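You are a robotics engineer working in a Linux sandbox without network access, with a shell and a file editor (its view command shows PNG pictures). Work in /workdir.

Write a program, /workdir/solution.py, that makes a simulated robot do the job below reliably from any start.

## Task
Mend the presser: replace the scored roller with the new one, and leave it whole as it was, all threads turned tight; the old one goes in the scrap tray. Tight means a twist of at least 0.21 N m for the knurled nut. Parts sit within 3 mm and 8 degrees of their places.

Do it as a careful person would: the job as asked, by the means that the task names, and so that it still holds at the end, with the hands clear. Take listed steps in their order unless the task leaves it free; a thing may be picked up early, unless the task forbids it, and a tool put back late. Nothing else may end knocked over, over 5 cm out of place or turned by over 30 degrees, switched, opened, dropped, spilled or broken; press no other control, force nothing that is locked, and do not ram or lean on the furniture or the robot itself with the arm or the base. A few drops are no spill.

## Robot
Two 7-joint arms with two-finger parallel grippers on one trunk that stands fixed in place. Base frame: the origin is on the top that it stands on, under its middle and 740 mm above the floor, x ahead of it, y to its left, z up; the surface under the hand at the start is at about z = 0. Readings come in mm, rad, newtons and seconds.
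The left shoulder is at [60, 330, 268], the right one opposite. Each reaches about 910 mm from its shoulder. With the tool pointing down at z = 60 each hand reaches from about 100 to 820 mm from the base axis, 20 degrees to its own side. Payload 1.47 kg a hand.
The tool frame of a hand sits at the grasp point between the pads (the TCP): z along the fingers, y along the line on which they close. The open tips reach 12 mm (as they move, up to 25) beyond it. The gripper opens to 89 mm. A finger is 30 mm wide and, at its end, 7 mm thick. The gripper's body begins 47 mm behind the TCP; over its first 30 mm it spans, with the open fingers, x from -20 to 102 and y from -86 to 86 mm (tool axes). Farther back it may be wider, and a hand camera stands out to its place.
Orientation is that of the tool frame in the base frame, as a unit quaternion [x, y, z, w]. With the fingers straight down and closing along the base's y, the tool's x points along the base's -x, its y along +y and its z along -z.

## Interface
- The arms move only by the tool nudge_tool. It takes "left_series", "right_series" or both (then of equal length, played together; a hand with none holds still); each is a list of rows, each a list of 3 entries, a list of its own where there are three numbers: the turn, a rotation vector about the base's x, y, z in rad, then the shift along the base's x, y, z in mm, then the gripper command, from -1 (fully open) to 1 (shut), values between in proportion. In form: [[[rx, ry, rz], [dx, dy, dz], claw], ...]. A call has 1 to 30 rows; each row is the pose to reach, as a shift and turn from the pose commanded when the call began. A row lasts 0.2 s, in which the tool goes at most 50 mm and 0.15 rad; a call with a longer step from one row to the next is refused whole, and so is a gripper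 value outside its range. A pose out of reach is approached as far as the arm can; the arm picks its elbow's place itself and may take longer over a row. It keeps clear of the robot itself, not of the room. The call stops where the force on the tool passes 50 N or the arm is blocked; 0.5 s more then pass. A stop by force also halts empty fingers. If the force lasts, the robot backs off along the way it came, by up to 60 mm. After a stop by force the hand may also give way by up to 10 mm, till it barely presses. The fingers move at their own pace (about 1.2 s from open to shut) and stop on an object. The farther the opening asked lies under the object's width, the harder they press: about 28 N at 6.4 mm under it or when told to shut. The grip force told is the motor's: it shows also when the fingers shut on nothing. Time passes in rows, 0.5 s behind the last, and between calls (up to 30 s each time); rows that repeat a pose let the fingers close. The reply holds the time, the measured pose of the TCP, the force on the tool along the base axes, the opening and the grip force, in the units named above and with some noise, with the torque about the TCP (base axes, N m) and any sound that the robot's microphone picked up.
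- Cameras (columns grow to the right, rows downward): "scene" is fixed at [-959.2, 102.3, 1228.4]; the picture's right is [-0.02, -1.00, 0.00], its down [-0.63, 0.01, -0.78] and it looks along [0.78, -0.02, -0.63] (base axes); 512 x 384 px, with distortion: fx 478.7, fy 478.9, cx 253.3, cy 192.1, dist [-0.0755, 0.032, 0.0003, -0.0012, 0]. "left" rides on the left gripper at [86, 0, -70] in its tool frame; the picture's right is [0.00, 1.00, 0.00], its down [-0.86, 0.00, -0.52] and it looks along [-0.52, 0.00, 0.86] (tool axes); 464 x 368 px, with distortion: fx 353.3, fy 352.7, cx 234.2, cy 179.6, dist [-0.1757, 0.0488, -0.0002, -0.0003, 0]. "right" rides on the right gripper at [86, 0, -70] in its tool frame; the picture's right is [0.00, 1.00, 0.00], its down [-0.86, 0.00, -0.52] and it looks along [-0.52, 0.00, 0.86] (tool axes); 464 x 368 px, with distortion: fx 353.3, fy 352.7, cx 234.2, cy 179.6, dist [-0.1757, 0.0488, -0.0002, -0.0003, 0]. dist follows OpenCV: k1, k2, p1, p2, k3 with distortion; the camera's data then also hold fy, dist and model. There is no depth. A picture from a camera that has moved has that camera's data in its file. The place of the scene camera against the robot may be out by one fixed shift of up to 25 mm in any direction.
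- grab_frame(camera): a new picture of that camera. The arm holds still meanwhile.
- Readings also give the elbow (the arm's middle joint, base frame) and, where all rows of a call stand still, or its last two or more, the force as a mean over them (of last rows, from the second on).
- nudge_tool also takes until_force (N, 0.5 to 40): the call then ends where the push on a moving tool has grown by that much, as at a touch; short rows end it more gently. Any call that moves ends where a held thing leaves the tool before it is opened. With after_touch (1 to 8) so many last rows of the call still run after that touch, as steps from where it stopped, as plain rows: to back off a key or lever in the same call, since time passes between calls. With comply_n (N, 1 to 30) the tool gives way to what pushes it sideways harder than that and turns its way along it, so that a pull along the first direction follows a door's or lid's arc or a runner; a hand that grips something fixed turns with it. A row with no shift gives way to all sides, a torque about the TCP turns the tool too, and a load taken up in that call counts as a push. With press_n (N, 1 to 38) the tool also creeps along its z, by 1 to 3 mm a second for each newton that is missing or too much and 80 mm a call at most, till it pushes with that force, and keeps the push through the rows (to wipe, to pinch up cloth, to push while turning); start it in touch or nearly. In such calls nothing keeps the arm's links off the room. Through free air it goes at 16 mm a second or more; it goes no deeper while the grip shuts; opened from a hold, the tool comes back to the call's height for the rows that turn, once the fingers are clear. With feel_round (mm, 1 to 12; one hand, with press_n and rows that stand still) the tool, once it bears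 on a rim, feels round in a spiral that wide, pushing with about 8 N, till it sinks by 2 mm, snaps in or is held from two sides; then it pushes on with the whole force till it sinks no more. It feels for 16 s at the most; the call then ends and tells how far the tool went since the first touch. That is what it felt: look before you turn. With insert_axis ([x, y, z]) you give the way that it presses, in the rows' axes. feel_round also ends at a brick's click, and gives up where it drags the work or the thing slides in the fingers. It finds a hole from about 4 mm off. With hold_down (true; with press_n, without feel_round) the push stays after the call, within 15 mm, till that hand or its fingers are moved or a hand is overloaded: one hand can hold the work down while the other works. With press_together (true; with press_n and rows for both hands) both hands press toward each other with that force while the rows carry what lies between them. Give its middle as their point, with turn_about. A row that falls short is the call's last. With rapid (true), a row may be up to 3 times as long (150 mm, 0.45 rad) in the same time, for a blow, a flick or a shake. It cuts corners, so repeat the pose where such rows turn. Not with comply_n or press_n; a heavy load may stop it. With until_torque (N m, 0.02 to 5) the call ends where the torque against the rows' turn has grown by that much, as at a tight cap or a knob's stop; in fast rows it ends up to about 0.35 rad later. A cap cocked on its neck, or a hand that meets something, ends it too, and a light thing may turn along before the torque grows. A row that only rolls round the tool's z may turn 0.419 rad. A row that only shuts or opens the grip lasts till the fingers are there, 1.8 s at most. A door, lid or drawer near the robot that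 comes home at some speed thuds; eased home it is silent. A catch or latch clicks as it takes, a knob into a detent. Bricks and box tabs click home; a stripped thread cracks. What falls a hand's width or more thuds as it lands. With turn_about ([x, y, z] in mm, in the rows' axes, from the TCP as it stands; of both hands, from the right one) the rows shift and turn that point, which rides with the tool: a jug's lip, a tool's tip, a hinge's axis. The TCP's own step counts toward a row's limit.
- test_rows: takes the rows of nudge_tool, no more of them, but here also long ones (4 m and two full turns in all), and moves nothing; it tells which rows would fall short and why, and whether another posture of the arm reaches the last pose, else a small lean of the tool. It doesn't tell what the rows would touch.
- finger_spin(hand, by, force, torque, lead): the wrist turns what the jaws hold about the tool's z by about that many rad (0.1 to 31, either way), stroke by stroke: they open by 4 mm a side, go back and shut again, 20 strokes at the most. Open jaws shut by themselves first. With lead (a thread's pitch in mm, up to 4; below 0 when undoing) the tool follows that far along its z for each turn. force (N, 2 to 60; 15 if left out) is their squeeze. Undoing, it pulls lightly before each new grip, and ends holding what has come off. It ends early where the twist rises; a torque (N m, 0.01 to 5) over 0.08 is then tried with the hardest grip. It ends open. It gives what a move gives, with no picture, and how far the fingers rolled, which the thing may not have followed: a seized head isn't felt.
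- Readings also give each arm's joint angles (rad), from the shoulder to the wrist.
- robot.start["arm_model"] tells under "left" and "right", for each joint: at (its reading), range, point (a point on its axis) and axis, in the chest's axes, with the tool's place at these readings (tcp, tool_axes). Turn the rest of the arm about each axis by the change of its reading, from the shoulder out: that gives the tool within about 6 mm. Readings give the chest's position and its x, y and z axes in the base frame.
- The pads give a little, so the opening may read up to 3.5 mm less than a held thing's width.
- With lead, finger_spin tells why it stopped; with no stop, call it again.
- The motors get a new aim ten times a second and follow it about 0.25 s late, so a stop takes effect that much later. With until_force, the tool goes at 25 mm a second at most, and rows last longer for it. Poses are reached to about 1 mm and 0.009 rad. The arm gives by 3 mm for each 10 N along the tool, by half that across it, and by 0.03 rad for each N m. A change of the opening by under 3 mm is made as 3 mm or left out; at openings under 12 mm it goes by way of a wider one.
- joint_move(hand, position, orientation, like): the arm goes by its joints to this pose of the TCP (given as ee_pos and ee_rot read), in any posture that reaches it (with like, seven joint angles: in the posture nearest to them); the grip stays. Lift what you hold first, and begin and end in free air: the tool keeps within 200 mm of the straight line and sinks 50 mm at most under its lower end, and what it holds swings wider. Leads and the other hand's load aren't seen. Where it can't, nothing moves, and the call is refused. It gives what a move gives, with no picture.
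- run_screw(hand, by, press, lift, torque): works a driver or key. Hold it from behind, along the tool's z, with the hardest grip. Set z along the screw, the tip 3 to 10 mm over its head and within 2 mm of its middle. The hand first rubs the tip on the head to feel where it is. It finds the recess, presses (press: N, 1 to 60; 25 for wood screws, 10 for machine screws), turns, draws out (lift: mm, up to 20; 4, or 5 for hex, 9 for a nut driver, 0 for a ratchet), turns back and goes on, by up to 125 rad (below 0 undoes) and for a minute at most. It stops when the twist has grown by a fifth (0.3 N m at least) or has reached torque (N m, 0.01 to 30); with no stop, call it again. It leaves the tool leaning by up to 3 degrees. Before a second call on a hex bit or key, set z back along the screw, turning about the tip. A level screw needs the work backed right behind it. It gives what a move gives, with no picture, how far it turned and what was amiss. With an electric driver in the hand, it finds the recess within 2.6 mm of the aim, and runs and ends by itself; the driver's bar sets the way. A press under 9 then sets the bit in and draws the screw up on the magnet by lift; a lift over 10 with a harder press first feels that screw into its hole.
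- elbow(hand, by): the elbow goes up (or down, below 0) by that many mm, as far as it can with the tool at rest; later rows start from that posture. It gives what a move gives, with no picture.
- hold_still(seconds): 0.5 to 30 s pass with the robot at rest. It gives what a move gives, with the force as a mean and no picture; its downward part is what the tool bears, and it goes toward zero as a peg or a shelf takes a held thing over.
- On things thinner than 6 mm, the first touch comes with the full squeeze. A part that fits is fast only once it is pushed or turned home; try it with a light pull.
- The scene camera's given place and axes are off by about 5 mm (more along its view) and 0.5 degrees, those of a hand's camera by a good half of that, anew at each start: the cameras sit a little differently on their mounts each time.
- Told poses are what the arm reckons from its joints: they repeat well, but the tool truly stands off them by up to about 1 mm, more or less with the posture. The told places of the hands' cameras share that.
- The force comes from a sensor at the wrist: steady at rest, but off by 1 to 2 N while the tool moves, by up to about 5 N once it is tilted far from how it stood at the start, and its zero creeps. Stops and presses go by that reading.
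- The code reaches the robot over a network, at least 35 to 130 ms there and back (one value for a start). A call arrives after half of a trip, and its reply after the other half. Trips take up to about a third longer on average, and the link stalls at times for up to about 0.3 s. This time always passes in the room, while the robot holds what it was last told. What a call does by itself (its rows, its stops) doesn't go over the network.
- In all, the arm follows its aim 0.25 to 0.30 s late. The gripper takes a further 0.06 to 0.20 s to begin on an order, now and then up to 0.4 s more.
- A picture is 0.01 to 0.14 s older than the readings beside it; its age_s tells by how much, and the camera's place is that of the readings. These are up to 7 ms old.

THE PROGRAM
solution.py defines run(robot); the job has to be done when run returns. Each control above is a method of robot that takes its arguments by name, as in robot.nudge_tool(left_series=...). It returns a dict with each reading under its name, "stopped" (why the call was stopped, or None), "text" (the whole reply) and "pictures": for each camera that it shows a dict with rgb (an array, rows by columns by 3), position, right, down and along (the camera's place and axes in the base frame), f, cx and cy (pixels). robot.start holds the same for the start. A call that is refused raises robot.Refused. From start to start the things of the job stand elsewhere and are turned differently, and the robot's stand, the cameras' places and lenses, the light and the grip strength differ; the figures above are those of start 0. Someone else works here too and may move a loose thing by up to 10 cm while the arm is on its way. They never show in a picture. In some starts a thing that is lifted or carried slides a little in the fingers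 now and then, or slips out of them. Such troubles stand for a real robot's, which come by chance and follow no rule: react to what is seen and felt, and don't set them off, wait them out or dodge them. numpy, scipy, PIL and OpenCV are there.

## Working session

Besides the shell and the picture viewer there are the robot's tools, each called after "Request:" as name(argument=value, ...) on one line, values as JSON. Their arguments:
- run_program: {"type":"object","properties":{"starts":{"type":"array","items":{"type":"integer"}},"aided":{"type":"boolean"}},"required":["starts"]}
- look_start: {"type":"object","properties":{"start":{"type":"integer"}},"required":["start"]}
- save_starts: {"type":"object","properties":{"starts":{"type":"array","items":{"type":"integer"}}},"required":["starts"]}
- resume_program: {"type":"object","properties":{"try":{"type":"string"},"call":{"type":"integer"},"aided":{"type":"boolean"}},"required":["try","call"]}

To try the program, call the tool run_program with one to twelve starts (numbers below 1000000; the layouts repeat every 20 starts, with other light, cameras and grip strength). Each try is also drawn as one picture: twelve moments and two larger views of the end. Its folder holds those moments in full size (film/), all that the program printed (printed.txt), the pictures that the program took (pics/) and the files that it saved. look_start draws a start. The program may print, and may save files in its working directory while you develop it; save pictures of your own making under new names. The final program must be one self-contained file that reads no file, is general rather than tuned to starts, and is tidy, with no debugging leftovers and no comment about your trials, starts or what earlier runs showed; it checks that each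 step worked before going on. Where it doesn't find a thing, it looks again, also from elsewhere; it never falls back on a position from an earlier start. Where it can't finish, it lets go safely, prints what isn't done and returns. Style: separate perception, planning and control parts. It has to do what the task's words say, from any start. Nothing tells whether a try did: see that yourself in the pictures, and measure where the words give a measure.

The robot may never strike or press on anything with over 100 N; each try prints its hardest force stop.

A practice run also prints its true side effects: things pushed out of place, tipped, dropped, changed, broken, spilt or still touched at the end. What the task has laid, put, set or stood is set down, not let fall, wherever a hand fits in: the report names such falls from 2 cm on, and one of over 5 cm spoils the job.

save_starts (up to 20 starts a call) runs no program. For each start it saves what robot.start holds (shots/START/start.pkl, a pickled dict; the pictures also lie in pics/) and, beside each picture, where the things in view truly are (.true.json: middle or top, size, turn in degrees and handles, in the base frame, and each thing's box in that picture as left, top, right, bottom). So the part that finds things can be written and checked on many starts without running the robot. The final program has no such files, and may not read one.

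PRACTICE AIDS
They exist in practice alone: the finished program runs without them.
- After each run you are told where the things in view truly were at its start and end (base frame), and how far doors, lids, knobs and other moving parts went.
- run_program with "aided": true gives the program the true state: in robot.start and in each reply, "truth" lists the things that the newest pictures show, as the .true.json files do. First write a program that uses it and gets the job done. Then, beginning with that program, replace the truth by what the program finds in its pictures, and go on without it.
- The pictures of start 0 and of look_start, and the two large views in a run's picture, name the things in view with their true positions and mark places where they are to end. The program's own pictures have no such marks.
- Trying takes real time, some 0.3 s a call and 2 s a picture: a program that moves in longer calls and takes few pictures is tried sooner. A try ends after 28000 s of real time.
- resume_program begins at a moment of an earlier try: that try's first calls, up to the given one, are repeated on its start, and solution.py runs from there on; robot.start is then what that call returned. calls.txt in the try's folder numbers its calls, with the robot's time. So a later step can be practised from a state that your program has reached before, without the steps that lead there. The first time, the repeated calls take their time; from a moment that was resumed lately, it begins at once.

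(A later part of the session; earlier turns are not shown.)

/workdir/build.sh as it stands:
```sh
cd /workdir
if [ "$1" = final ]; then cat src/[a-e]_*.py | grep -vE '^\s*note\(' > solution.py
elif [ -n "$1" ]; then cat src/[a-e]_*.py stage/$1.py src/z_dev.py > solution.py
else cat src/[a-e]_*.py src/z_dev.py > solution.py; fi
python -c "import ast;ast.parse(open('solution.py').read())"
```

```bash
cd /workdir && cat src/d_arm.py
```

```text
# ======================================================================================
# Control: one arm
# ======================================================================================

class Chain:
    """The joints of one arm, used to name a posture with the elbow straight above the arm."""

    def __init__(self, start, side):
        model, chest = start["arm_model"][side], np.array(start["chest position"])
        self.readings, self.axes = np.array(model["at"]), np.array(model["axis"])
        self.points, self.tcp = np.array(model["point"]) + chest, np.array(model["tcp"]) + chest
        self.tool = np.array(model["tool_axes"]).T

    def forward(self, angles):
        turn, shift = np.eye(3), np.zeros(3)
        for axis, point, angle in zip(self.axes, self.points, angles - self.readings):
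            joint = Rotation.from_rotvec(axis * angle).as_matrix()
            shift, turn = shift + turn @ (point - joint @ point), turn @ joint
        return turn @ self.tcp + shift, turn @ self.tool

    def upright_posture(self, point, azimuth, twist):
        axes, sense = tool_axes(azimuth + twist), self.axes[0, 2]

        def error(free):
            tcp, tool = self.forward(np.insert(free, 2, 0))
            return np.r_[(tcp - point) / 300, Rotation.from_matrix(tool @ axes.T).as_rotvec()]

        return np.insert(least_squares(error, [sense * azimuth, -0.3, 2, 0, 1.3, -sense * twist]).x, 2, 0)


def nearest_on_way(poses, point, axes):
    """The pose on the way through the given ones that lies nearest to a measured pose."""
    way = [(p0 + (p1 - p0) * k, Rotation.from_rotvec(Rotation.from_matrix(a1 @ a0.T).as_rotvec() * k).as_matrix() @ a0)
           for (p0, a0), (p1, a1) in zip(poses, poses[1:]) for k in np.linspace(0, 1, 21)]
    return min(way, key=lambda pose: np.sum((pose[0] - point) ** 2) + 2000 * np.sum((pose[1] - axes) ** 2))


class Arm:
    """Moves one hand, keeping track of the pose that it was last told."""

    def __init__(self, robot, side):
        self.robot, self.side = robot, side
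        self.chain = Chain(robot.start, side)
        self.base = self.chain.points[0, :2]
        self.rest_point = at(self.base + [175, 70 * np.sign(self.base[1])], REST_HEIGHT)
        self.mount = np.zeros(6)        # shift and turn of the camera against its told place
        self.axle = None                # where this arm's own readings put the axle
        self.twists = (0.0, 0.0)        # between which it can work at the axle
        self.table_tint = None
        self.claw, self.held, self.held_width = -1.0, None, 0.0
        self.load = np.zeros((0, 3))    # points on the held part, in the tool frame
        self.load_lies = self.load_rights = False
        self.offset = np.zeros(3)       # of the held part's axis from the TCP, in the tool frame
        self.adopt(robot.start)

    def read(self, name):
        return self.reply[f"{self.side}_{name}"]

    @property
    def tcp(self):
        return np.array(self.read("ee_pos"), float)

    @property
    def tool(self):
        return Rotation.from_quat(self.read("ee_rot")).as_matrix()

    @property
    def heading(self):
        return np.arctan2(self.axes[0, 1], -self.axes[1, 1])

    @property
    def twist(self):
        return wrap(self.heading - self.azimuth(self.aim))

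    @property
    def lean(self):
        return np.arcsin(self.axes[2, 0])

    @property
    def mid_twist(self):
        return sum(self.twists) / 2

    @property
    def stroke(self):
        return self.twists[1] - self.twists[0]

    @property
    def climb(self):
        """How far the nut travels along its thread in one stroke."""
        return self.stroke * THREAD_PITCH / (2 * np.pi)

    @property
    def hang(self):
        return self.hang_at(self.lean)

    @property
    def underside(self):
        return self.tcp[2] - self.hang

    @property
    def resting(self):
        return np.linalg.norm(self.aim - self.rest_point) < 10

    @property
    def outline(self):
        """Points on the hand and on its load, also as that would hang after sliding down in the fingers."""
        hand = hand_outline(self.read("grip_width"))
        return np.vstack([hand, self.load, self.load - self.held.height / 3 * self.axes[2]]) if self.held else hand

    @property
    def over_stud(self):
        """Height of the TCP at which the held part is clear of the stud even if it has slid down."""
        return STUD_TOP + self.hang + self.held.height / 3 + 4

    @property
    def has_slid(self):
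        return self.read("grip_width") < self.held_width - 2.5

    @property
    def holds_well(self):
        return abs(self.lean) < 0.1 and not self.load_lies and self.hang < self.held.grip + 8

    def hang_at(self, lean):
        """How far the held part reaches below the TCP when the hand has that lean."""
        return -(self.load @ tool_axes(0, lean)[2]).min()

    def azimuth(self, point):
        return np.arctan2(point[1] - self.base[1], point[0] - self.base[0])

    def adopt(self, reply):
        """Takes the measured pose as the commanded one, as the robot does after a stop."""
        self.reply = reply
        self.aim, self.axes = self.tcp, self.tool

    def rows(self, poses):
        return {f"{self.side}_series": [
            [Rotation.from_matrix(axes @ self.axes.T).as_rotvec().tolist(), (point - self.aim).tolist(), self.claw]
            for point, axes in poses]}

    def play(self, poses, **options):
        """Runs through the poses; tells whether a guard among the options ended the move."""
        for first in range(0, len(poses), 30):
            batch = poses[first:first + 30]
            self.reply = self.robot.nudge_tool(**self.rows(batch), **options)
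            stopped, short = self.reply["stopped"] or "", "out of reach" in self.reply["text"]
            if short or "measured one" in stopped or "feel_round" in options:
                self.adopt(self.reply)
            elif stopped:
                self.aim, self.axes = nearest_on_way([(self.aim, self.axes)] + batch, self.tcp, self.tool)
            else:
                self.aim, self.axes = batch[-1]
            if "press_n" in options:
                self.aim = at(self.aim, self.tcp[2])
            self.check_hold()
            if "asked" in stopped or stopped and "feel_round" in options:
                return True
            if stopped or short and np.linalg.norm(self.aim - batch[-1][0]) > 3:
                raise Trouble(f"the {self.side} arm stopped: {stopped or 'out of reach'}")
        return False

    def check_hold(self):
        if self.held and (self.read("grip_width") < 18 or "left the tool" in (self.reply["stopped"] or "")):
            part, self.held = self.held, None
            raise Lost(part, self.tcp[:2])

    def line(self, point, step=35.0, start=None):
        origin, axes = start or (self.aim, self.axes)
        count = max(1, int(np.ceil(np.linalg.norm(point - origin) / step)))
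        return [(origin + (point - origin) * k / count, axes) for k in range(1, count + 1)]

    def arc(self, point, twist=0.0, lean=0.0, coarse=1):
        """Poses on a way round the arm's foot, so that the hand never cuts across it."""
        old = np.array([distance(self.aim, self.base), self.azimuth(self.aim), self.aim[2], self.twist, self.lean])
        new = np.array([distance(point, self.base), self.azimuth(point), point[2], twist, lean])
        out, around, up, twisting, leaning = new - old
        count = int(np.ceil(max(0.1, np.linalg.norm([out, around * max(old[0], new[0]), up]) / 32,
                                np.hypot(around + twisting, leaning) / 0.13) / coarse))
        return [(at(self.base + r * unit(a), z), tool_axes(a + t, l))
                for r, a, z, t, l in np.linspace(old, new, count + 1)[1:]]

    def slide(self, point, step=35.0, **options):
        return self.play(self.line(point, step), **options)

    def rise(self, z, step=25.0):
        if self.aim[2] < z - 1:
            self.slide(at(self.aim, z), step)

    def lower(self, z, force=5.0, step=4.0):
        """Goes straight down to z; tells whether something was touched on the way."""
        return self.slide(at(self.aim, z), step, until_force=force)

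    def glide(self, poses):
        self.play(poses)
        self.aim = self.aim + 0.15 * (self.tcp - self.aim)     # in free air a lasting difference is drift

    def swing(self, point, twist=0.0, lean=0.0):
        self.glide(self.arc(point, twist, lean))

    def roll(self, angle, climb=0.0, step=0.3, **options):
        """Turns about the upright axis of what the jaws hold, rising by climb on the way."""
        pivot, count = self.aim + self.axes @ self.offset, int(np.ceil(abs(angle) / step))
        turns = [(tool_axes(self.heading + angle * k), k) for k in np.arange(1, count + 1) / count]
        return self.play([(pivot - axes @ self.offset + [0, 0, climb * k], axes) for axes, k in turns], **options)

    def can_play(self, poses):
        some = [poses[k] for k in np.linspace(0, len(poses) - 1, min(len(poses), 30)).round().astype(int)]
        return "every row is in reach" in self.robot.test_rows(**self.rows(some))["text"]

    def reaches(self, point, twist, lean=0.0, leeway=0.0):
        """Whether the hand gets to point by a swing at travel height and a way straight down, with leeway round both."""
        poses = self.arc(at(point, TRAVEL_HEIGHT), twist, lean, coarse=4)
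        top, axes = poses[-1]
        descent = np.vstack([[top] * 3, np.linspace(top, point, 12), [point] * 3])
        return self.can_play(poses + [(stop + at(leeway * unit(k * np.pi / 2), 0), axes) for k, stop in enumerate(descent)])

    def get_clear(self):
        """Rises to travel height, stepping aside where the robot's own body is in the way."""
        for _ in range(3):
            try:
                return self.rise(TRAVEL_HEIGHT)
            except Trouble:
                aside = np.subtract(MIDDLE, self.aim[:2])
                self.slide(self.aim + at(25 * aside / np.linalg.norm(aside), 0), 5, until_force=8)
        self.unwind(self.rest_point)

    def unwind(self, point):
        """Goes to point by the joints, with the elbow upright and the wrist in mid-range."""
        azimuth = self.azimuth(point)
        self.reply = self.robot.joint_move(
            hand=self.side, position=point.tolist(),
            orientation=Rotation.from_matrix(tool_axes(azimuth)).as_quat().tolist(),
            like=self.chain.upright_posture(point, azimuth, 0.0).tolist())
        if self.reply["stopped"]:
            self.adopt(self.reply)
            self.check_hold()
            raise Trouble(f"the {self.side} arm stopped: {self.reply['stopped']}")
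        self.aim, self.axes = point, tool_axes(azimuth)
        self.check_hold()

    def rest(self):
        """Goes high up beside the trunk, out of the other arm's way."""
        if not self.resting:
            try:
                self.rise(HIGH)
                self.swing(at(self.base + 260 * unit(self.azimuth(self.aim)), REST_HEIGHT))
                self.swing(self.rest_point)
            except Trouble:
                self.unwind(self.rest_point)

    def open(self, width):
        self.held, self.offset = None, np.zeros(3)
        self.claw = max(-1.0, 1 - 2 * width / FULL_OPENING)
        self.play([(self.aim, self.axes)])

    def grasp(self, pose):
        """Shuts the jaws on a part in that pose; tells whether they stopped at its width."""
        part, self.claw = pose.part, 1.0
        self.play([(self.aim, self.axes)] * 3)
        if 2 * part.face - 6 < self.read("grip_width") < 2 * part.radius + 4:
            self.held, self.held_width = part, self.read("grip_width")
            self.load = (pose.surface() - self.tcp) @ tool_axes(self.heading, self.lean)
            self.load_lies, self.load_rights = pose.lying, pose.rights_from(self.heading, self.lean)
            self.offset = np.array([(pose.spot - self.tcp[:2]) @ unit(self.heading), 0, 0])
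        return self.held is part

    def look(self):
        self.reply = self.robot.hold_still(seconds=0.5)
        self.check_hold()
        picture = self.robot.grab_frame(camera=self.side)["pictures"][self.side]
        view = View(picture, self.mount, self.table_tint)
        self.table_tint = view.table_tint
        return view
```

```bash
cd /workdir && cat src/e_job.py
```

```text
# ======================================================================================
# Control: the job
# ======================================================================================

STATIONS = [("left", (340, 400)), ("left", (250, 150)), ("right", (330, 20)), ("right", (190, -110))]
MORE_STATIONS = [("right", (330, -200)), ("right", (480, 0)), ("left", (480, 250)), ("left", (200, 560))]
NOOKS = [(20, 170), (-10, -150)]    # beside the trunk, where no station looks
TWISTS = np.linspace(-2.1, 2.1, 13)
ATTEMPTS = 6


class Job:
    """The steps of the job. Each one may be begun again after a mishap."""

    def __init__(self, robot):
        self.robot = robot
        self.hands = {side: Arm(robot, side) for side in ("left", "right")}
        self.arms = list(self.hands.values())
        self.workers = []               # the arms that can work at the axle, the best one first
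        self.scene = Scene()
        self.stances_tried = []
        self.nut_level = NUT.seat       # of the nut's underside, as far as it has been turned

    def steps(self):
        return [("finding the presser, the tray and the new roller", self.get_ready),
                ("taking off the nut", self.remove_nut),
                ("taking off the washer", self.remove_washer),
                ("putting the scored roller in the scrap tray", self.scrap_old_roller),
                ("fitting the new roller", self.fit_roller),
                ("refitting the washer", self.fit_washer),
                ("refitting and tightening the nut", self.fit_nut)]

    def report(self, trouble):
        note("TROUBLE", trouble)
        print(f"Trouble: {trouble}.")
        if isinstance(trouble, Lost):
            self.scene.last_seen[trouble.part] = trouble.place

    def attempt(self, step):
        """Does a step, clearing up and beginning it again when it goes wrong; tells whether it got done."""
        for _ in range(ATTEMPTS):
            try:
                step()
                return True
            except (Trouble, self.robot.Refused) as trouble:
                self.report(trouble)
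                self.for_each_arm(self.empty_hand)
        return False

    def for_each_arm(self, action):
        for arm in self.arms:
            try:
                action(arm)
            except (Trouble, self.robot.Refused) as trouble:
                self.report(trouble)

    def empty_hand(self, arm):
        """Leaves a held part on the axle if it is caught there, else lays it down; ends high and open."""
        arm.reply = self.robot.hold_still(seconds=2)
        if arm.held and arm.read("grip_width") > 18:
            threaded = distance(arm.aim, self.scene.axle) < 15 and arm.aim[2] < arm.over_stud
            if not threaded or not arm.slide(at(arm.aim, arm.over_stud), 4, until_force=12):
                try:
                    self.park(arm)
                except Trouble:
                    if arm.held:
                        arm.lower(arm.hang - 3)
        if arm.claw == 1:
            arm.open(max(NUT.opening, arm.read("grip_width") + 20))
        arm.get_clear()

    # ---- looking ---------------------------------------------------------------------

    def use(self, arm):
        for other in self.arms:
            if other is not arm:
                other.rest()
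        return arm

    def worker(self):
        """The working arm that is already out, else the best one."""
        return self.use(min(self.workers, key=lambda arm: arm.resting))

    def overview(self, arm, place, spot):
        """A picture of a spot from high above place, or None if the arm does not get there."""
        away = np.subtract(place, spot)
        twist = wrap(np.arctan2(away[1], away[0]) - arm.azimuth(place)) if away.any() else 0.0
        tilt = np.arctan(np.linalg.norm(away) / (SURVEY_HEIGHT + 100))
        if abs(twist) > np.pi / 2:
            twist, tilt = wrap(twist + np.pi), -tilt
        self.use(arm).rise(HIGH)
        way = arm.arc(at(place, SURVEY_HEIGHT), twist, CAMERA_DOWN_LEAN - tilt)
        if not arm.can_play(way):
            return None
        arm.glide(way)
        return arm.look()

    def overviews(self, stations):
        return filter(None, (self.overview(self.hands[side], spot, spot) for side, spot in stations))

    def look_down_at(self, spot):
        """A picture of a spot from as near above it as a hand gets, or None."""
        for place in np.linspace(spot, MIDDLE, 4):
            for arm in sorted(self.arms, key=lambda arm: stretch_cost(arm, place) + 10 * arm.resting):
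                if place[0] > 100 and stretch_cost(arm, place) < 20 and (view := self.overview(arm, place, spot)):
                    return view
        return None

    def get_ready(self):
        scene = self.scene
        for arm in self.arms:
            arm.rise(REST_HEIGHT)
            arm.unwind(arm.rest_point)
        views = []
        for stations in (STATIONS, MORE_STATIONS):
            views += self.overviews(stations)
            presser, scene.tray = find_presser(views), find_tray(views)
            if presser and scene.tray:
                break
        else:
            raise Trouble("the presser or the tray was not found")
        scene.axle, scene.beam_angle = presser
        self.search(NEW_ROLLER, views)
        scene.map_ground(views)
        for arm in self.arms:
            self.use(arm).rest()
            arm.twists = longest_run(TWISTS, [arm.reaches(at(scene.axle, NUT.seat + NUT.grip), t) for t in TWISTS])
            note("twists", arm.side, arm.twists)
        self.workers = sorted((arm for arm in self.arms if arm.stroke > 1.3),
                              key=lambda arm: (arm.stroke < 3, stretch_cost(arm, scene.axle)))
        if not self.workers:
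            raise Trouble("no hand gets to the nut")
        for arm in reversed(self.workers):
            self.sight_axle(self.use(arm))

    def sight_axle(self, arm):
        """Looks at the stud from all round, which gives its place and the camera's mounting."""
        views, pixels, spot = [], [], self.scene.axle
        (low, high), middle = arm.twists, arm.mid_twist
        for z, twist in ((300, middle), (215, middle), (215, high), (185, high), (185, middle), (185, low), (215, low)):
            arm.swing(at(spot, z), twist)
            view = arm.look()
            stud = find_stud(view, spot, 18)
            if stud is not None:
                views.append(view)
                pixels.append(view.project(at(stud, STUD_TOP)))
                spot = stud if len(views) == 1 else spot
        arm.rise(TRAVEL_HEIGHT)
        if len(views) < 4:
            raise Trouble("the nut was not seen on the presser")
        arm.axle, arm.mount = calibrate(views, pixels, spot)
        note('cal', arm.side, len(views), arm.axle, arm.mount[:3], np.degrees(arm.mount[3:]))
        self.scene.axle = arm.axle

    def search(self, part, views=()):
        """Finds a loose part: in the given pictures, where it was last seen, or all over."""
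        scene = self.scene
        last = [scene.last_seen[part]] if part in scene.last_seen else []
        for view in filter(None, chain(views, map(self.look_down_at, last), self.overviews(STATIONS),
                                       map(self.look_down_at, NOOKS), self.overviews(MORE_STATIONS))):
            pose, score = find_loose(view, part, scene.surfaces())
            note("search", part.name, score, pose and (pose.spot, pose.level, pose.yaw))
            if score > 0.45 and pose.lying and distance(pose.spot, view.position) > 130:
                pose, score = find_loose(self.look_down_at(pose.spot) or view, part, scene.surfaces())
                note("closer", part.name, score, pose and (pose.spot, pose.level, pose.yaw))
            if score > 0.62:
                scene.loose[part] = pose
                return
        raise Trouble(f"the {part.name} was not found")

    def topmost(self, *expected):
        """The uppermost part on the axle; looks from other sides when it is none of those expected."""
        arm = self.worker()
        for twist in (arm.mid_twist, arm.mid_twist + 0.4 * arm.stroke, arm.mid_twist - 0.4 * arm.stroke):
            self.travel(arm, arm.axle, twist)
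            part = topmost_part(arm.look(), arm.axle, self.scene.beam_angle)
            note("topmost", part and part.name)
            if part in expected:
                return part
        raise Trouble(f"the axle shows {'the ' + part.name if part else 'no part'} uppermost")

    def sight_tray(self):
        """Looks down at the tray, following it if it has been moved; gives the picture and a stance over the tray."""
        for _ in range(4):
            centre = self.scene.tray[0]
            stance = self.stance(Pose(OLD_ROLLER, centre, TRAY_FLOOR + 10), self.workers)
            arm, heading = stance.arm, stance.arm.azimuth(centre) + stance.twist
            arm.rise(HIGH)
            arm.swing(at(centre + (25 - 380 * stance.lean) * unit(heading), HIGH), stance.twist, stance.lean)
            view = arm.look()
            tray = find_tray([view], centre, 250)
            if tray and distance(tray[0], centre) < 20:
                self.scene.tray = tray
                return view, stance
            self.scene.tray = tray or find_tray(list(self.overviews(STATIONS))) or self.scene.tray
        raise Trouble("the tray was not found")

    # ---- taking and laying down ------------------------------------------------------

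    def travel(self, arm, spot, twist, lean=0.0):
        """Goes over a spot: empty at travel height, with a part no higher than the things on the way call for."""
        level = [(arm.aim, arm.axes)] + arm.arc(at(spot, arm.aim[2]), twist, lean)
        for floor in (0, TRAVEL_HEIGHT) if arm.held else (TRAVEL_HEIGHT,):
            way = self.scene.raise_way(arm, level, floor)
            way = arm.line(way[0][0]) + way[1:]
            if floor or arm.can_play(way):
                break
        note("way", arm.held and arm.held.name, arm.aim, spot, [int(p[2]) for p, _ in way]) if arm.held else None
        if not arm.held:
            way += arm.line(at(spot, TRAVEL_HEIGHT), start=way[-1])
        arm.glide(way)

    def stance(self, pose, arms, preferred=()):
        """The stance best suited to hold a part in that pose among those that can be reached; a fresh one if in doubt."""
        costs = rank_stances(self.scene, arms, pose)
        for stance in costs:
            repeats = sum(part is pose.part and distance(spot, pose.spot) < 15 and tried.arm is stance.arm
                          and abs(tried.twist - stance.twist) < 0.4 for part, spot, tried in self.stances_tried)
            costs[stance] += 10 * max(0, repeats - 1) - 40 * (stance.arm in preferred)
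        ranking = sorted(product(costs, (16, 3)), key=lambda choice: costs[choice[0]] - 2 * choice[1])
        for stance, leeway in ranking:
            self.use(stance.arm).rise(TRAVEL_HEIGHT)
            if stance.arm.reaches(at(pose.spot, stance.height), stance.twist, stance.lean, leeway):
                note("stance", pose.part.name, stance.arm.side, stance.twist, stance.lean, stance.height, costs[stance], pose.spot, leeway)
                self.stances_tried.append((pose.part, pose.spot, stance))
                return stance
        raise Trouble(f"no hand gets to where the {pose.part.name} is needed")

    def pick_up(self, part, takers):
        """Takes a loose part, following it if it has been moved; gives the arm that holds it."""
        loose = self.scene.loose
        for _ in range(6):
            if part not in loose:
                self.search(part)
            stance = self.stance(loose[part], self.arms, takers)
            arm = stance.arm
            arm.open(part.opening)
            self.travel(arm, loose[part].spot, stance.twist, stance.lean)
            arm.lower(min(TRAVEL_HEIGHT, loose[part].top + 220 + 330 * min(stance.lean, 0)) - 1)
            if self.close_in(stance, part) and arm.grasp(loose[part]):
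                del loose[part]
                arm.rise(arm.aim[2] + WAY_MARGIN, 8)
                return arm
            arm.open(part.opening)
            arm.rise(TRAVEL_HEIGHT)
        raise Trouble(f"the {part.name} could not be picked up")

    def fetch(self, part, takers):
        """Gives one of those arms holding the part upright from straight above, by way of a better spot if need be."""
        for _ in range(5):
            arm = self.pick_up(part, takers)
            if arm in takers and arm.holds_well:
                return arm
            self.park(arm, takers[0])
        raise Trouble(f"the {part.name} could not be taken from straight above")

    def close_in(self, stance, part):
        """Comes down round a part in stages, looking before each; tells whether it got there."""
        scene, arm = self.scene, stance.arm
        top = scene.loose[part].top
        for stage, (z, leeway) in enumerate(((top + 60, 20), (top + 18, 8), (stance.height, 4))):
            expected = scene.loose.pop(part)
            scene.last_seen[part] = expected.spot
            pose = find_again(arm.look(), expected, scene.surfaces())
            note("see", part.name, pose and (pose.spot - expected.spot, pose.level, pose.yaw))
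            if pose or stage > 0:
                scene.loose[part] = pose or expected
            if not pose or pose.level != expected.level or distance(pose.spot, expected.spot) > leeway:
                return False
            arm.slide(at(pose.spot, arm.aim[2]))
            if arm.lower(max(z, stance.height), step=5):
                return False
        return True

    def set_down(self, arm, level):
        """Lowers the held part till it stands on that level and lets go; tells whether it did."""
        part, rest, spot, lies = arm.held, level + arm.hang, arm.aim[:2], arm.load_lies and arm.lean < 1
        arm.slide(at(spot, min(arm.aim[2], rest + 90)))
        touched = (arm.aim[2] > rest + 20 and arm.lower(rest + 12, 6, 5)) or arm.lower(rest - 6, 4, 2)
        note("down", part.name, touched, arm.tcp[2] - rest)
        if not touched or arm.tcp[2] > rest + (28 if part.height > 50 else 12):
            arm.rise(arm.aim[2] + WAY_MARGIN)
            return False
        arm.open(part.opening)
        self.scene.last_seen[part] = spot
        if not lies:
            self.scene.loose[part] = Pose(part, spot, level)
        arm.rise(level + part.height + 40, 15)
        arm.rise(TRAVEL_HEIGHT)
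        return True

    def park(self, arm, taker=None):
        """Lays the held part on a bare spot of the table, standing it up if it was taken lying in a way that allows it."""
        part, tried = arm.held, []
        for lean in [RIGHTING_LEAN] * arm.load_rights + [arm.lean]:
            for _, spot, twist in rank_parking(self.scene, arm, taker or self.workers[0], lean):
                if all(distance(spot, other) > 50 for other in tried) and arm.reaches(at(spot, arm.hang_at(lean)), twist, lean, 12):
                    note("park", part.name, spot, twist, lean, _)
                    tried.append(spot)
                    self.travel(arm, spot, twist, lean)
                    if self.set_down(arm, 0):
                        return
        raise Trouble(f"no place was found for the {part.name}")

    def retrieve(self, part):
        """Finds a part that got away, and takes it to the table if it fell into the tray or onto the beam."""
        if part not in self.scene.loose:
            self.search(part)
        if self.scene.loose[part].level > 0:
            self.park(self.pick_up(part, self.workers))

    def lift_off(self, arm, part):
        """Takes the topmost loose part off the axle."""
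        arm.open(part.opening)
        self.travel(arm, arm.axle, arm.mid_twist)
        arm.slide(at(arm.axle, 190))
        if arm.lower(part.seat + part.grip) and arm.tcp[2] > part.seat + part.grip + 4:
            raise Trouble(f"the hand met something above the {part.name}")
        if not arm.grasp(Pose(part, arm.axle, part.seat)):
            raise Trouble(f"the {part.name} is not between the jaws")
        if arm.slide(at(arm.aim, arm.over_stud), 4, until_force=20):
            raise Trouble(f"the {part.name} stuck on the axle")

    # ---- taking the presser apart ----------------------------------------------------

    def approach_nut(self, twist):
        arm = self.use(self.workers[0])
        arm.open(NUT.opening)
        self.travel(arm, arm.axle, twist)
        arm.slide(at(arm.axle, 195))
        if arm.lower(self.nut_level + NUT.grip):
            raise Trouble("the hand met something above the nut")

    def regrip_nut(self, arm, twist):
        """Opens, turns back to that twist and takes the nut on the stud anew."""
        pose = Pose(NUT, arm.axle, self.nut_level)
        arm.open(NUT.opening - 6)
        arm.swing(pose.grip_point(), twist)
        if not arm.grasp(pose):
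            raise Trouble("the nut is not between the jaws")
        arm.offset = np.zeros(3)

    def nut_holds(self, arm):
        """Pulls lightly at the nut; tells whether the thread kept it."""
        before = arm.aim
        holds = arm.slide(before + [0, 0, 9], 1.5, until_force=6)
        if holds:
            arm.slide(before)
        return holds

    def unscrew_nut(self, arm):
        self.approach_nut(arm.twists[0])
        for _ in range(int(2.5 * THREAD_LENGTH / arm.climb)):
            self.regrip_nut(arm, arm.twists[0])
            arm.roll(arm.stroke, arm.climb + 0.5, 0.2)
            self.nut_level = min(self.nut_level + arm.climb, THREAD_MOUTH)
            if self.nut_level > THREAD_MOUTH - 3 and not self.nut_holds(arm):
                note("undone", self.nut_level)
                arm.rise(arm.over_stud, 6)
                return
        raise Trouble("the nut did not come off")

    def remove_nut(self):
        if self.topmost(NUT, WASHER) is NUT:
            self.unscrew_nut(self.workers[0])
            self.park(self.workers[0])
            self.topmost(WASHER)
        self.retrieve(NUT)

    def remove_washer(self):
        if self.topmost(WASHER, OLD_ROLLER) is WASHER:
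            arm = self.use(self.workers[0])
            self.lift_off(arm, WASHER)
            self.park(arm)
            self.topmost(OLD_ROLLER)
        self.retrieve(WASHER)

    def scrap_old_roller(self):
        on_axle = self.topmost(OLD_ROLLER, None) is OLD_ROLLER
        view, stance = self.sight_tray()
        arm = stance.arm
        if on_axle:
            self.lift_off(arm, OLD_ROLLER)
        elif tray_holds_roller(view, self.scene.tray):
            return
        else:
            self.fetch(OLD_ROLLER, [arm])
        self.travel(arm, self.scene.tray[0], stance.twist, stance.lean)
        if not self.set_down(arm, TRAY_FLOOR) or not tray_holds_roller(self.sight_tray()[0], self.scene.tray):
            raise Trouble("the scored roller is not in the tray")

    # ---- putting it together ---------------------------------------------------------

    def bring_to_axle(self, part):
        arm = self.fetch(part, self.workers)
        self.travel(arm, arm.axle, np.clip(arm.twist, arm.twists[0] + 0.35, arm.twists[1] - 0.35))
        return arm

    def measure_hold(self, arm):
        """Reads from a picture where the held washer's or nut's bore lies against the TCP."""
        part, view = arm.held, arm.look()
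        z = arm.tcp[2] - arm.hang + part.height
        spot, score = find_face(view, part, z, arm.tcp, 15)
        spot, height, share = fit_face(view, part, z, spot)
        note("hold", score, height - z, share, (at(spot, z) - arm.tcp) @ arm.tool, arm.hang)
        if score > 0.5 and share > 0.4:
            arm.offset = (at(spot, z) - arm.tcp) @ arm.tool * [1, 1, 0]

    def bore_offset(self, arm):
        return (arm.tcp + arm.tool @ arm.offset)[:2] - arm.axle

    def hover(self, arm, shift, underside):
        """Holds the part's bore that far beside the axle and lowers its underside to that height."""
        arm.slide(at(arm.axle + shift - (arm.axes @ arm.offset)[:2], arm.aim[2]))
        return arm.lower(underside + arm.hang, 4, 5)

    def leave_on_axle(self, arm):
        arm.open(arm.held.opening)
        arm.rise(200, 15)
        arm.rise(TRAVEL_HEIGHT)

    def fit_roller(self):
        if self.topmost(None, NEW_ROLLER) is NEW_ROLLER:
            return
        arm = self.bring_to_axle(NEW_ROLLER)
        search = HoleSearch(1.2, 1.0)
        for _ in range(20):
            if arm.has_slid:
                raise Trouble("the new roller slid in the fingers")
            if not self.hover(arm, search.best(), STUD_TOP + 5):
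                arm.lower(NEW_ROLLER.seat + arm.hang - 2, 4, 3)
            note("roller", arm.underside, self.bore_offset(arm), arm.tcp)
            if arm.underside < 115:
                break
            search.missed(self.bore_offset(arm))
            arm.rise(max(arm.aim[2], STUD_TOP + arm.hang) + 8)
        else:
            raise Trouble("the new roller did not go onto the axle")
        if arm.tcp[2] + PALM > STUD_TOP + 2:
            arm.lower(NEW_ROLLER.seat + arm.hang - 2, 9, 2)
            note("pushed", arm.underside)
        arm.slide(arm.aim + [0, 0, 1.5])
        self.leave_on_axle(arm)
        self.topmost(NEW_ROLLER)

    def fit_washer(self):
        if self.topmost(NEW_ROLLER, WASHER) is WASHER:
            return
        arm = self.bring_to_axle(WASHER)
        self.hover(arm, 0, STUD_TOP + 12)
        search = HoleSearch(0.6, 0.4)
        for _ in range(20):
            self.measure_hold(arm)
            self.hover(arm, search.best(), STUD_TOP + 3)
            arm.lower(WASHER.seat + arm.hang - 3, 3, 1.5)
            note("washer", arm.underside, self.bore_offset(arm))
            if arm.underside < STUD_TOP - 10:
                break
            search.missed(self.bore_offset(arm))
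            arm.rise(arm.aim[2] + 5)
        else:
            raise Trouble("the washer did not go onto the stud")
        self.leave_on_axle(arm)
        self.topmost(WASHER)

    def start_nut(self, arm):
        """Sets the held nut on the stud and turns it till the thread has caught."""
        self.travel(arm, arm.axle, arm.twists[1])
        for _ in range(6):
            arm.swing(at(arm.axle, arm.aim[2]), arm.twists[1])
            self.hover(arm, 0, STUD_TOP + 12)
            self.measure_hold(arm)
            self.hover(arm, 0, STUD_TOP + 3)
            arm.lower(THREAD_MOUTH + arm.hang - 3, 3, 1)
            note("nut", arm.underside, self.bore_offset(arm))
            if arm.underside > THREAD_MOUTH + 2.5:
                arm.play([(arm.aim, arm.axes)] * 3, press_n=8, feel_round=4)
                note("felt", arm.underside, self.bore_offset(arm), arm.reply["stopped"])
            arm.roll(-arm.stroke, 0, 0.15, press_n=4)
            note("turned", arm.underside, self.bore_offset(arm), arm.read("wrist_force"), arm.read("ft_torque"))
            if self.nut_holds(arm):
                self.nut_level = THREAD_MOUTH - arm.climb
                return
            arm.rise(STUD_TOP + 20 + arm.hang)
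        raise Trouble("the nut did not catch on its thread")

    def screw_nut_down(self, arm):
        """Turns the nut on, stroke by stroke, till it meets the washer."""
        for _ in range(int(2 * THREAD_LENGTH / arm.climb)):
            self.regrip_nut(arm, arm.twists[1])
            drop = min(arm.climb, self.nut_level - NUT.seat)
            self.nut_level -= drop
            if arm.roll(-arm.stroke, -drop, 0.14 if self.nut_level > NUT.seat + 0.5 else 0.08, until_torque=0.18):
                note("snug", self.nut_level, arm.twist, arm.read("ft_torque"))
                self.nut_level = NUT.seat
                return
        raise Trouble("the nut did not meet the washer")

    def tighten_nut(self, arm):
        """Turns on in small steps, reading the twist after each; gives the greatest twist."""
        arm.open(NUT.opening - 6)
        idle, greatest = arm.read("ft_torque")[2], 0.0
        self.regrip_nut(arm, arm.twists[1])
        for _ in range(int(min(arm.stroke, 1.6) / 0.03)):
            arm.roll(-0.03)
            greatest = max(greatest, arm.read("ft_torque")[2] - idle)
            if greatest > TORQUE_AIM:
                break
        note("tight", greatest, idle, _)
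        return greatest

    def fit_nut(self):
        if self.topmost(WASHER, NUT) is NUT:
            arm = self.workers[0]
            self.approach_nut(arm.twists[1])
            self.regrip_nut(arm, arm.twists[1])
            arm.roll(-arm.stroke, 0, 0.08, press_n=4, until_torque=0.18)
            self.nut_level = max(NUT.seat, self.nut_level - arm.climb)
        else:
            arm = self.fetch(NUT, self.workers)
            self.start_nut(arm)
        for _ in range(3):
            self.screw_nut_down(arm)
            twist = self.tighten_nut(arm)
            if twist > TORQUE_LEAST:
                break
        else:
            raise Trouble("the nut did not get tight")
        self.leave_on_axle(arm)
        if find_stud(arm.look(), arm.axle, 3) is None:
            self.topmost(NUT)
        print(f"The nut is tightened with {twist:.2f} N m.")


def run(robot):
    job = Job(robot)
    steps = job.steps()
    while steps:
        note("STEP", steps[0][0])
        if not job.attempt(steps[0][1]):
            print("Not done: " + "; ".join(name for name, _ in steps) + ".")
            break
        steps.pop(0)
    job.for_each_arm(Arm.rest)
```

```bash
cd /workdir && cat src/z_dev.py && cat lg.sh && cat t7.py && sh build.sh tumble && ls runs | tail -8
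```

```text
# ---- development only ----
import pickle, sys, traceback
LOG = []; SHOTS = []; STATE = dict(clock=0, step='', n=0, things={})
def fmt(x):
    if isinstance(x, (float, np.floating)): return '%.2f' % x
    if isinstance(x, (np.ndarray, list, tuple)): return '[' + ' '.join(fmt(y) for y in x) + ']'
    return str(x)
def note(*a):
    if a[0] == 'STEP': STATE['step'] = a[1]
    LOG.append('%d %.0fs ' % (STATE['n'], STATE['clock']) + ' '.join(fmt(x) for x in a))
class Spy:
    def __init__(s, robot): s.r = robot; s.start = robot.start; s.Refused = robot.Refused
    def __getattr__(s, name):
        def call(**kw):
            o = getattr(s.r, name)(**kw); STATE['n'] += 1; STATE['clock'] = o.get('clock', STATE['clock'])
            side = kw.get('hand') or kw.get('camera') or ('left' if 'left_series' in kw else 'right')
            odd = [l for l in o['text'].split('\n') if any(k in l for k in ('leant', 'sound', 'heard', 'microphone', 'out of reach', 'fall short', 'slid', 'slip'))]
            if name == 'test_rows': odd = []; STATE['fails'] = STATE.get('fails', 0) + ('fall short' in o['text'])
            f = sys._getframe(1).f_locals.get('self')
            if isinstance(f, Arm) and name in ('nudge_tool', 'hold_still'):
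                side = f.side; w = o[side + '_grip_width']
                if f.held and STATE.get('w') and abs(w - STATE['w']) > (1.9 if f.held is NUT else 0.9): note('  ! width', STATE['w'], '->', w, f.held.name, o[side + '_ee_pos'])
                STATE["w"] = w if f.claw == 1 else None
            if (o.get('stopped') and 'as was asked' not in o['stopped']) or odd or name == 'finger_spin':
                note('  >', name, side, o.get('stopped'), odd[:2], o.get(side + '_ee_pos'), o.get(side + '_grip_width'), o.get('fingers rolled', ''))
            if name == 'grab_frame':
                d = dict(o['pictures'][side]); f = sys._getframe(2); arm = sys._getframe(1).f_locals['self']
                d.update(side=side, n=STATE['n'], step=STATE['step'], fn=f.f_code.co_name, truth=o.get('truth'), pos=arm.tcp, rot=arm.read('ee_rot'), w=arm.read('grip_width'),
                         mount=arm.mount, tint=arm.table_tint, held=arm.held and arm.held.name, hang=arm.held and arm.hang, axle=arm.axle, q=arm.read('joint angles'))
                d['rgb'] = cv2.imencode('.png', d['rgb'])[1]; SHOTS.append(d)
                for t in o.get('truth') or []:
                    if 'centre' not in t: continue
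                    old = STATE['things'].get(t['name']); mine = d['held'] and d['held'].replace('new ', '') == t['name']
                    if mine: note('    in hand', t['name'], np.round((np.array(t['centre']) - d['pos']) @ Rotation.from_quat(d['rot']).as_matrix(), 1), 'tilt', t['tilt'], 'w', d['w'])
                    elif old and (np.abs(np.subtract(old['centre'], t['centre'])).max() > 2 or abs(old['tilt'] - t['tilt']) > 3): note('    now', t['name'], t['centre'], 'tilt', t['tilt'], 'was', old['centre'])
                    STATE['things'][t['name']] = t
            return o
        return call
real_run = run
def run(robot):
    try: real_run(Spy(robot))
    except BaseException: print(traceback.format_exc()[-1500:])
    finally:
        open('log.txt', 'w').write('\n'.join(LOG) + '\n'); pickle.dump(SHOTS, open('shots.pkl', 'wb'))
# lg.sh RUN_START [from call]
grep -vE "twists|cal |   top |topmost|   dark|    face|undone|snug|see .* \[\[-?[01]\... -?[01]\...\] 0.00 None|torque grew" runs/$1/log.txt | awk -v n=${2:-0} '$1>=n' | sed -e 's/; the commanded pose is now the measured one//; s/nudge_tool //; s/retaining //; s/knurled //' | cut -c1-${3:-190}
import sys
exec(open('dev.py').read())
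class A:
    def __init__(s,b,side): s.base=np.array(b,float); s.side=side
    def azimuth(s,p): return np.arctan2(p[1]-s.base[1],p[0]-s.base[0])
ARMS=[A((60,330),'left'),A((60,-330),'right')]
def scene_of(run):
    S=pickle.load(open(f'runs/{run}/shots.pkl','rb'))[:4]; V=[]
    for d in S: d['rgb']=cv2.imdecode(d['rgb'],1); V.append(View(d,d['mount'],d['tint']))
    sc=Scene(); sc.axle,sc.beam_angle=find_presser(V); sc.tray=find_tray(V)
    for v in V:
        p=find_upright(v,NEW_ROLLER,v.position,400,sc.surfaces())
        if p: sc.loose[NEW_ROLLER]=p; break
    sc.map_ground(V); return sc
def draw(sc):
    G=level_grid((250,50),0,500,2.5); im=np.full(G.shape[:2]+(3,),255,np.uint8); im[sc.room(G)<=0]=(170,170,170); im[level_gap(sc.fixtures()+sc.loose_blocks(),G)<0]=(200,120,60)
    return np.ascontiguousarray(im[::-1]), lambda p:(int((p[0]+250)/2.5),int((550-p[1])/2.5))
if __name__=='__main__':
    T=[]; rng=np.random.default_rng(0)
    for run in sys.argv[1:]:
        sc=scene_of(run); row=[]
        for kind in ('washer','lying'):
            im,P=draw(sc); keep=sc.loose; sc.loose={}; ok=[]
            for spot in level_grid(sc.axle,0,300,40).reshape(-1,3)[:,:2]:
                part=WASHER if kind=='washer' else NEW_ROLLER
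                if not any(al(spot) for _,al in sc.surfaces()[:1]) or level_gap(sc.fixtures()[:4]+sc.presser()[:1]+sc.tray_blocks(),spot)<part.radius or sc.room(spot)<part.radius-5: continue
                c=rank_stances(sc,ARMS,Pose(part,spot,0,rng.uniform(-3,3) if kind=='lying' else None)); ok.append(bool(c))
                cv2.circle(im,P(spot),3,(0,0,255) if not c else (0,170,0) if min(c.values())<(0 if kind=='lying' else 40) else (0,190,230),-1)
            sc.loose=keep; cv2.putText(im,f'{run} {kind} {np.mean(ok):.2f}',(5,15),0,.5,(0,0,0),1); row.append(im)
        T.append(np.vstack(row))
    cv2.imwrite('pics/m.png',np.hstack(T))
020_start55
020_start61
020_start63
021_start63
022_start60
022_start62
022_start66
022_start73
```

Request:
run_program(starts=[60,62,73,66], aided=true)

```text
start 60: the program ran to its end; ended at 1236 s after 931 calls; force stops 0; side effects: none; picture: runs/023_start60/film.png
truly, at the start (base frame, mm): roller middle [239.0, -132.0, 35.0], turned 88.0 degrees; retaining washer middle [259.0, 81.0, 131.0], turned -135.0 degrees; knurled nut middle [259.0, 81.0, 144.0], turned -135.0 degrees; scored roller middle [259.0, 81.0, 91.0], turned -135.0 degrees; scrap top [363.0, 221.0, 4.0], turned -151.0 degrees; scrap tray middle [363.0, 221.0, 20.0], turned -151.0 degrees
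truly, at the end (base frame, mm): roller middle [233.0, 278.0, 26.0], turned -126.0 degrees; retaining washer middle [259.0, 81.0, 131.0], turned -135.0 degrees; knurled nut middle [259.0, 81.0, 144.0], turned -135.0 degrees; scored roller middle [259.0, 81.0, 91.0], turned -135.0 degrees; scrap top [365.0, 222.0, 4.0], turned -152.0 degrees
Trouble: the new roller could not be picked up.
Trouble: the new roller could not be picked up.
Trouble: the new roller could not be picked up.
Trouble: the right arm stopped: out of reach.
Trouble: the new roller could not be picked up.
Trouble: the new roller could not be picked up.
round 1 FAILED

start 62: the program ran to its end; ended at 1852 s after 1230 calls; force stops 2, the hardest at 51 N; side effects: br roller is still touched; picture: runs/023_start62/film.png
truly, at the start (base frame, mm): roller middle [147.0, -152.0, 35.0], turned 127.0 degrees; retaining washer middle [188.0, 10.0, 131.0], turned -135.0 degrees; knurled nut middle [188.0, 10.0, 144.0], turned -135.0 degrees; scored roller middle [188.0, 10.0, 91.0], turned -135.0 degrees; scrap top [214.0, 188.0, 4.0], turned -149.0 degrees; leaflet middle [555.0, 41.0, 133.0], turned -146.0 degrees; scrap tray middle [214.0, 188.0, 20.0], turned -149.0 degrees
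truly, at the end (base frame, mm): roller middle [224.0, 396.0, 448.0], turned -70.0 degrees; retaining washer middle [188.0, 10.0, 131.0], turned -135.0 degrees; knurled nut middle [188.0, 10.0, 144.0], turned -135.0 degrees; scored roller middle [188.0, 10.0, 91.0], turned -135.0 degrees; scrap top [519.0, 228.0, 4.0], turned 138.0 degrees
Trouble: the new roller slipped from the hand.
Trouble: the new roller could not be picked up.
Trouble: the new roller could not be picked up.
Trouble: the right arm stopped: stopped in row 14 (right hand): the force on the tool passed its limit at 50 N (the readings are from after the stop); the commanded pose is now the measured one.
Trouble: the new roller could not be picked up.
Trouble: the new roller could not be picked up.
Trouble: the new roller could not be picked up.
Trouble: the right arm stopped: stopped in row 15 (right hand): the force on the tool passed its limit at 51 N (the readings are from after the stop); the commanded pose is now the measured one.
Trouble: the left arm stopped: out of reach.
Trouble: the left arm stopped: out of reach.
round 4 FAILED

start 73: the program ran to its end; ended at 796 s after 545 calls; force stops 0; side effects: none; picture: runs/023_start73/film.png
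truly, at the start (base frame, mm): roller middle [151.0, 34.0, 35.0], turned -78.0 degrees; retaining washer middle [330.0, 151.0, 131.0], turned -135.0 degrees; knurled nut middle [330.0, 151.0, 144.0], turned -135.0 degrees; scored roller middle [330.0, 151.0, 91.0], turned -135.0 degrees; scrap top [433.0, 312.0, 4.0], turned -102.0 degrees; scrap tray middle [433.0, 312.0, 20.0], turned -102.0 degrees
truly, at the end (base frame, mm): roller middle [348.0, 30.0, 26.0], turned -106.0 degrees; retaining washer middle [330.0, 151.0, 131.0], turned -135.0 degrees; knurled nut middle [330.0, 151.0, 144.0], turned -135.0 degrees; scored roller middle [330.0, 151.0, 91.0], turned -135.0 degrees; scrap top [433.0, 312.0, 4.0], turned -102.0 degrees; spindle grease tin middle [193.0, -504.0, 33.0], turned -121.0 degrees
Trouble: the new roller could not be taken from straight above.
Trouble: no hand gets to where the new roller is needed.
Trouble: no hand gets to where the new roller is needed.
Trouble: no hand gets to where the new roller is needed.
Trouble: no hand gets to where the new roller is needed.
Trouble: no hand gets to where the new roller is needed.
Trouble: no hand gets to where the new roller is needed.
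round 5 FAILED

start 66: the program ran to its end; ended at 231 s after 179 calls; force stops 0; side effects: none; picture: runs/023_start66/film.png
truly, at the start (base frame, mm): roller middle [103.0, -132.0, 35.0], turned -146.0 degrees; retaining washer middle [188.0, 10.0, 131.0], turned -135.0 degrees; knurled nut middle [188.0, 10.0, 144.0], turned -135.0 degrees; scored roller middle [188.0, 10.0, 91.0], turned -135.0 degrees; scrap top [323.0, 117.0, 4.0], turned -166.0 degrees; leaflet middle [574.0, 40.0, 133.0], turned -135.0 degrees; scrap tray middle [323.0, 117.0, 20.0], turned -166.0 degrees
truly, at the end (base frame, mm): roller middle [120.0, -135.0, 26.0], turned 72.0 degrees; retaining washer middle [188.0, 10.0, 131.0], turned -135.0 degrees; knurled nut middle [188.0, 10.0, 144.0], turned -135.0 degrees; scored roller middle [188.0, 10.0, 91.0], turned -135.0 degrees; scrap top [323.0, 117.0, 4.0], turned -166.0 degrees
no place
Trouble: the left arm stopped: out of reach.
Trouble: the left arm stopped: out of reach.
Trouble: the left arm stopped: out of reach.
Trouble: the left arm stopped: out of reach.
Trouble: the left arm stopped: out of reach.
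Trouble: the left arm stopped: out of reach.
round 2 FAILED
```

```bash
cd /workdir && sh lg.sh 023_start60 0 170 | head -90
```

```text
22 29s search new roller 0.35 [[128.83 359.72] 0.00 -1.65]
22 29s search new roller 1.00 [[242.03 -129.72] 0.00 None]
97 104s STEP round 0
98 104s stance new roller left -0.26 0.00 38.00 -36.93 [242.03 -129.72] 16
103 110s see new roller [[-3.15 -2.47] 0.00 None]
117 129s LAY [208.42 254.79] -1.70 1.00 -124.07
118 129s way new roller [238.41 -132.20 54.00] [208.42 254.79] [86 121 156 164 199 234 236 236 236 235 235 234 224 211 176 154 154]
122 141s STEP round 1
130 159s     now roller [233.00 278.00 26.00] tilt 101 was [239.00 -132.00 35.00]
130 159s search new roller 0.95 [[226.69 272.62] 0.00 0.92]
133 169s stance new roller left 1.25 -0.45 32.50 47.45 [226.69 272.62] 16
138 179s     confirm 0.63 0.72
138 179s see new roller [[0.00 0.00] 0.00 0.92]
142 182s     confirm 0.65 0.78
142 182s see new roller [[0.00 0.00] 0.00 0.92]
146 187s     confirm 0.62 1.00
146 187s see new roller [[0.00 0.00] 0.00 0.92]
151 193s stance new roller left 1.25 -0.45 32.50 47.45 [226.69 272.62] 16
156 202s     confirm 0.62 0.72
156 202s see new roller [[0.00 0.00] 0.00 0.92]
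160 205s     confirm 0.62 0.77
160 205s see new roller [[0.00 0.00] 0.00 0.92]
164 210s     confirm 0.63 1.00
164 210s see new roller [[0.00 0.00] 0.00 0.92]
169 215s stance new roller left 1.25 -0.45 32.50 57.45 [226.69 272.62] 16
174 224s     confirm 0.61 0.72
174 224s see new roller [[0.00 0.00] 0.00 0.92]
178 228s     confirm 0.62 0.75
178 228s see new roller [[0.00 0.00] 0.00 0.92]
182 232s     confirm 0.62 1.00
182 232s see new roller [[0.00 0.00] 0.00 0.92]
187 238s stance new roller left 1.25 -0.45 32.50 67.45 [226.69 272.62] 16
192 247s     confirm 0.62 0.72
192 247s see new roller [[0.00 0.00] 0.00 0.92]
196 250s     confirm 0.64 0.77
196 250s see new roller [[0.00 0.00] 0.00 0.92]
200 254s     confirm 0.62 1.00
200 254s see new roller [[0.00 0.00] 0.00 0.92]
205 260s stance new roller left 1.25 -0.45 32.50 77.45 [226.69 272.62] 16
210 270s     confirm 0.63 0.72
210 270s see new roller [[0.00 0.00] 0.00 0.92]
214 273s     confirm 0.62 0.77
214 273s see new roller [[0.00 0.00] 0.00 0.92]
218 277s     confirm 0.61 1.00
218 277s see new roller [[0.00 0.00] 0.00 0.92]
223 283s stance new roller left 1.25 -0.45 32.50 87.45 [226.69 272.62] 16
228 292s     confirm 0.64 0.72
228 292s see new roller [[0.00 0.00] 0.00 0.92]
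232 295s     confirm 0.64 0.75
232 295s see new roller [[0.00 0.00] 0.00 0.92]
236 299s     confirm 0.64 1.00
236 299s see new roller [[0.00 0.00] 0.00 0.92]
240 306s TROUBLE the new roller could not be picked up
247 317s stance new roller left 1.25 -0.45 32.50 97.45 [226.69 272.62] 16
252 327s     confirm 0.62 0.72
252 327s see new roller [[0.00 0.00] 0.00 0.92]
256 330s     confirm 0.63 0.78
256 330s see new roller [[0.00 0.00] 0.00 0.92]
260 334s     confirm 0.63 1.00
260 334s see new roller [[0.00 0.00] 0.00 0.92]
270 346s stance new roller left 1.25 -0.45 32.50 107.45 [226.69 272.62] 16
275 357s     confirm 0.63 0.72
275 357s see new roller [[0.00 0.00] 0.00 0.92]
279 360s     confirm 0.63 0.77
279 360s see new roller [[0.00 0.00] 0.00 0.92]
283 364s     confirm 0.62 1.00
283 364s see new roller [[0.00 0.00] 0.00 0.92]
294 376s stance new roller left 1.25 -0.45 32.50 117.45 [226.69 272.62] 16
299 386s     confirm 0.62 0.72
299 386s see new roller [[0.00 0.00] 0.00 0.92]
303 390s     confirm 0.63 0.75
303 390s see new roller [[0.00 0.00] 0.00 0.92]
307 394s     confirm 0.62 1.00
307 394s see new roller [[0.00 0.00] 0.00 0.92]
319 406s stance new roller left -1.89 0.50 33.00 119.03 [226.69 272.62] 16
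324 414s     confirm 0.77 1.00
324 414s see new roller [[0.00 0.00] 0.00 0.92]
328 421s     confirm 0.75 1.00
328 421s see new roller [[0.00 0.00] 0.00 0.92]
332 426s     confirm 0.74 0.90
332 426s see new roller [[0.00 0.00] 0.00 0.92]
344 439s stance new roller left -1.89 0.50 33.00 119.03 [226.69 272.62] 16
349 447s     confirm 0.79 1.00
349 447s see new roller [[0.00 0.00] 0.00 0.92]
353 454s     confirm 0.74 1.00
353 454s see new roller [[0.00 0.00] 0.00 0.92]
357 458s     confirm 0.73 0.88
357 458s see new roller [[0.00 0.00] 0.00 0.92]
369 472s stance new roller right -0.38 0.00 28.00 93.65 [226.69 272.62] 3
375 484s     confirm 0.67 1.00
```

```bash
cd /workdir && sh lg.sh 023_start66 0 260 | head -70
```

```text
22 29s search new roller 0.40 [[134.06 336.18] 0.00 2.14]
22 29s search new roller 1.00 [[110.66 -130.99] 0.00 None]
97 102s STEP round 0
101 111s stance new roller left 2.62 0.00 38.00 -15.48 [110.66 -130.99] 16
107 122s see new roller [[-6.27 -1.99] 0.00 None]
127 140s park new roller [148.41 -90.60] 1.57 0.00 39.47
128 140s way new roller [103.62 -132.22 54.00] [148.41 -90.60] [73 92 122 122 122 122 122 122 147 147]
132 151s down new roller True 0.10
135 156s STEP round 1
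136 156s stance new roller left -1.57 0.00 38.00 -20.67 [148.47 -90.63] 16
141 165s     now roller [149.00 -91.00 35.00] tilt 0 was [103.00 -132.00 35.00]
154 183s LAY [95.44 -141.85] -1.91 1.00 -195.08
155 183s way new roller [148.96 -91.53 54.00] [95.44 -141.85] [86 119 152 152 141 106 83 83 82 80 78 75]
159 191s STEP round 2
160 192s   > left None [left hand out of reach, approached as far as the arm can: row 1 (row 1: the arm would meet the other arm; short by 19.0 mm and 0.0 rad)] [95.40 -141.70 241.20] 88.40 
160 192s TROUBLE the left arm stopped: out of reach
163 198s   > left None [left hand out of reach, approached as far as the arm can: row 1 (row 1: the arm would meet the other arm; short by 23.0 mm and 0.0 rad)] [95.40 -141.70 241.00] 88.40 
163 198s TROUBLE the left arm stopped: out of reach
166 204s   > left None [left hand out of reach, approached as far as the arm can: row 1 (row 1: the arm would meet the other arm; short by 23.0 mm and 0.0 rad)] [95.40 -141.70 241.00] 88.40 
166 204s TROUBLE the left arm stopped: out of reach
169 210s   > left None [left hand out of reach, approached as far as the arm can: row 1 (row 1: the arm would meet the other arm; short by 23.0 mm and 0.0 rad)] [95.40 -141.70 241.00] 88.40 
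169 210s TROUBLE the left arm stopped: out of reach
172 216s   > left None [left hand out of reach, approached as far as the arm can: row 1 (row 1: the arm would meet the other arm; short by 23.0 mm and 0.0 rad)] [95.40 -141.70 241.00] 88.40 
172 216s TROUBLE the left arm stopped: out of reach
175 222s   > left None [left hand out of reach, approached as far as the arm can: row 1 (row 1: the arm would meet the other arm; short by 23.0 mm and 0.0 rad)] [95.40 -141.70 241.00] 88.40 
175 222s TROUBLE the left arm stopped: out of reach
178 228s   > left None [left hand out of reach, approached as far as the arm can: row 1 (row 1: the arm would meet the other arm; short by 23.0 mm and 0.0 rad)] [95.40 -141.70 241.00] 88.40 
```

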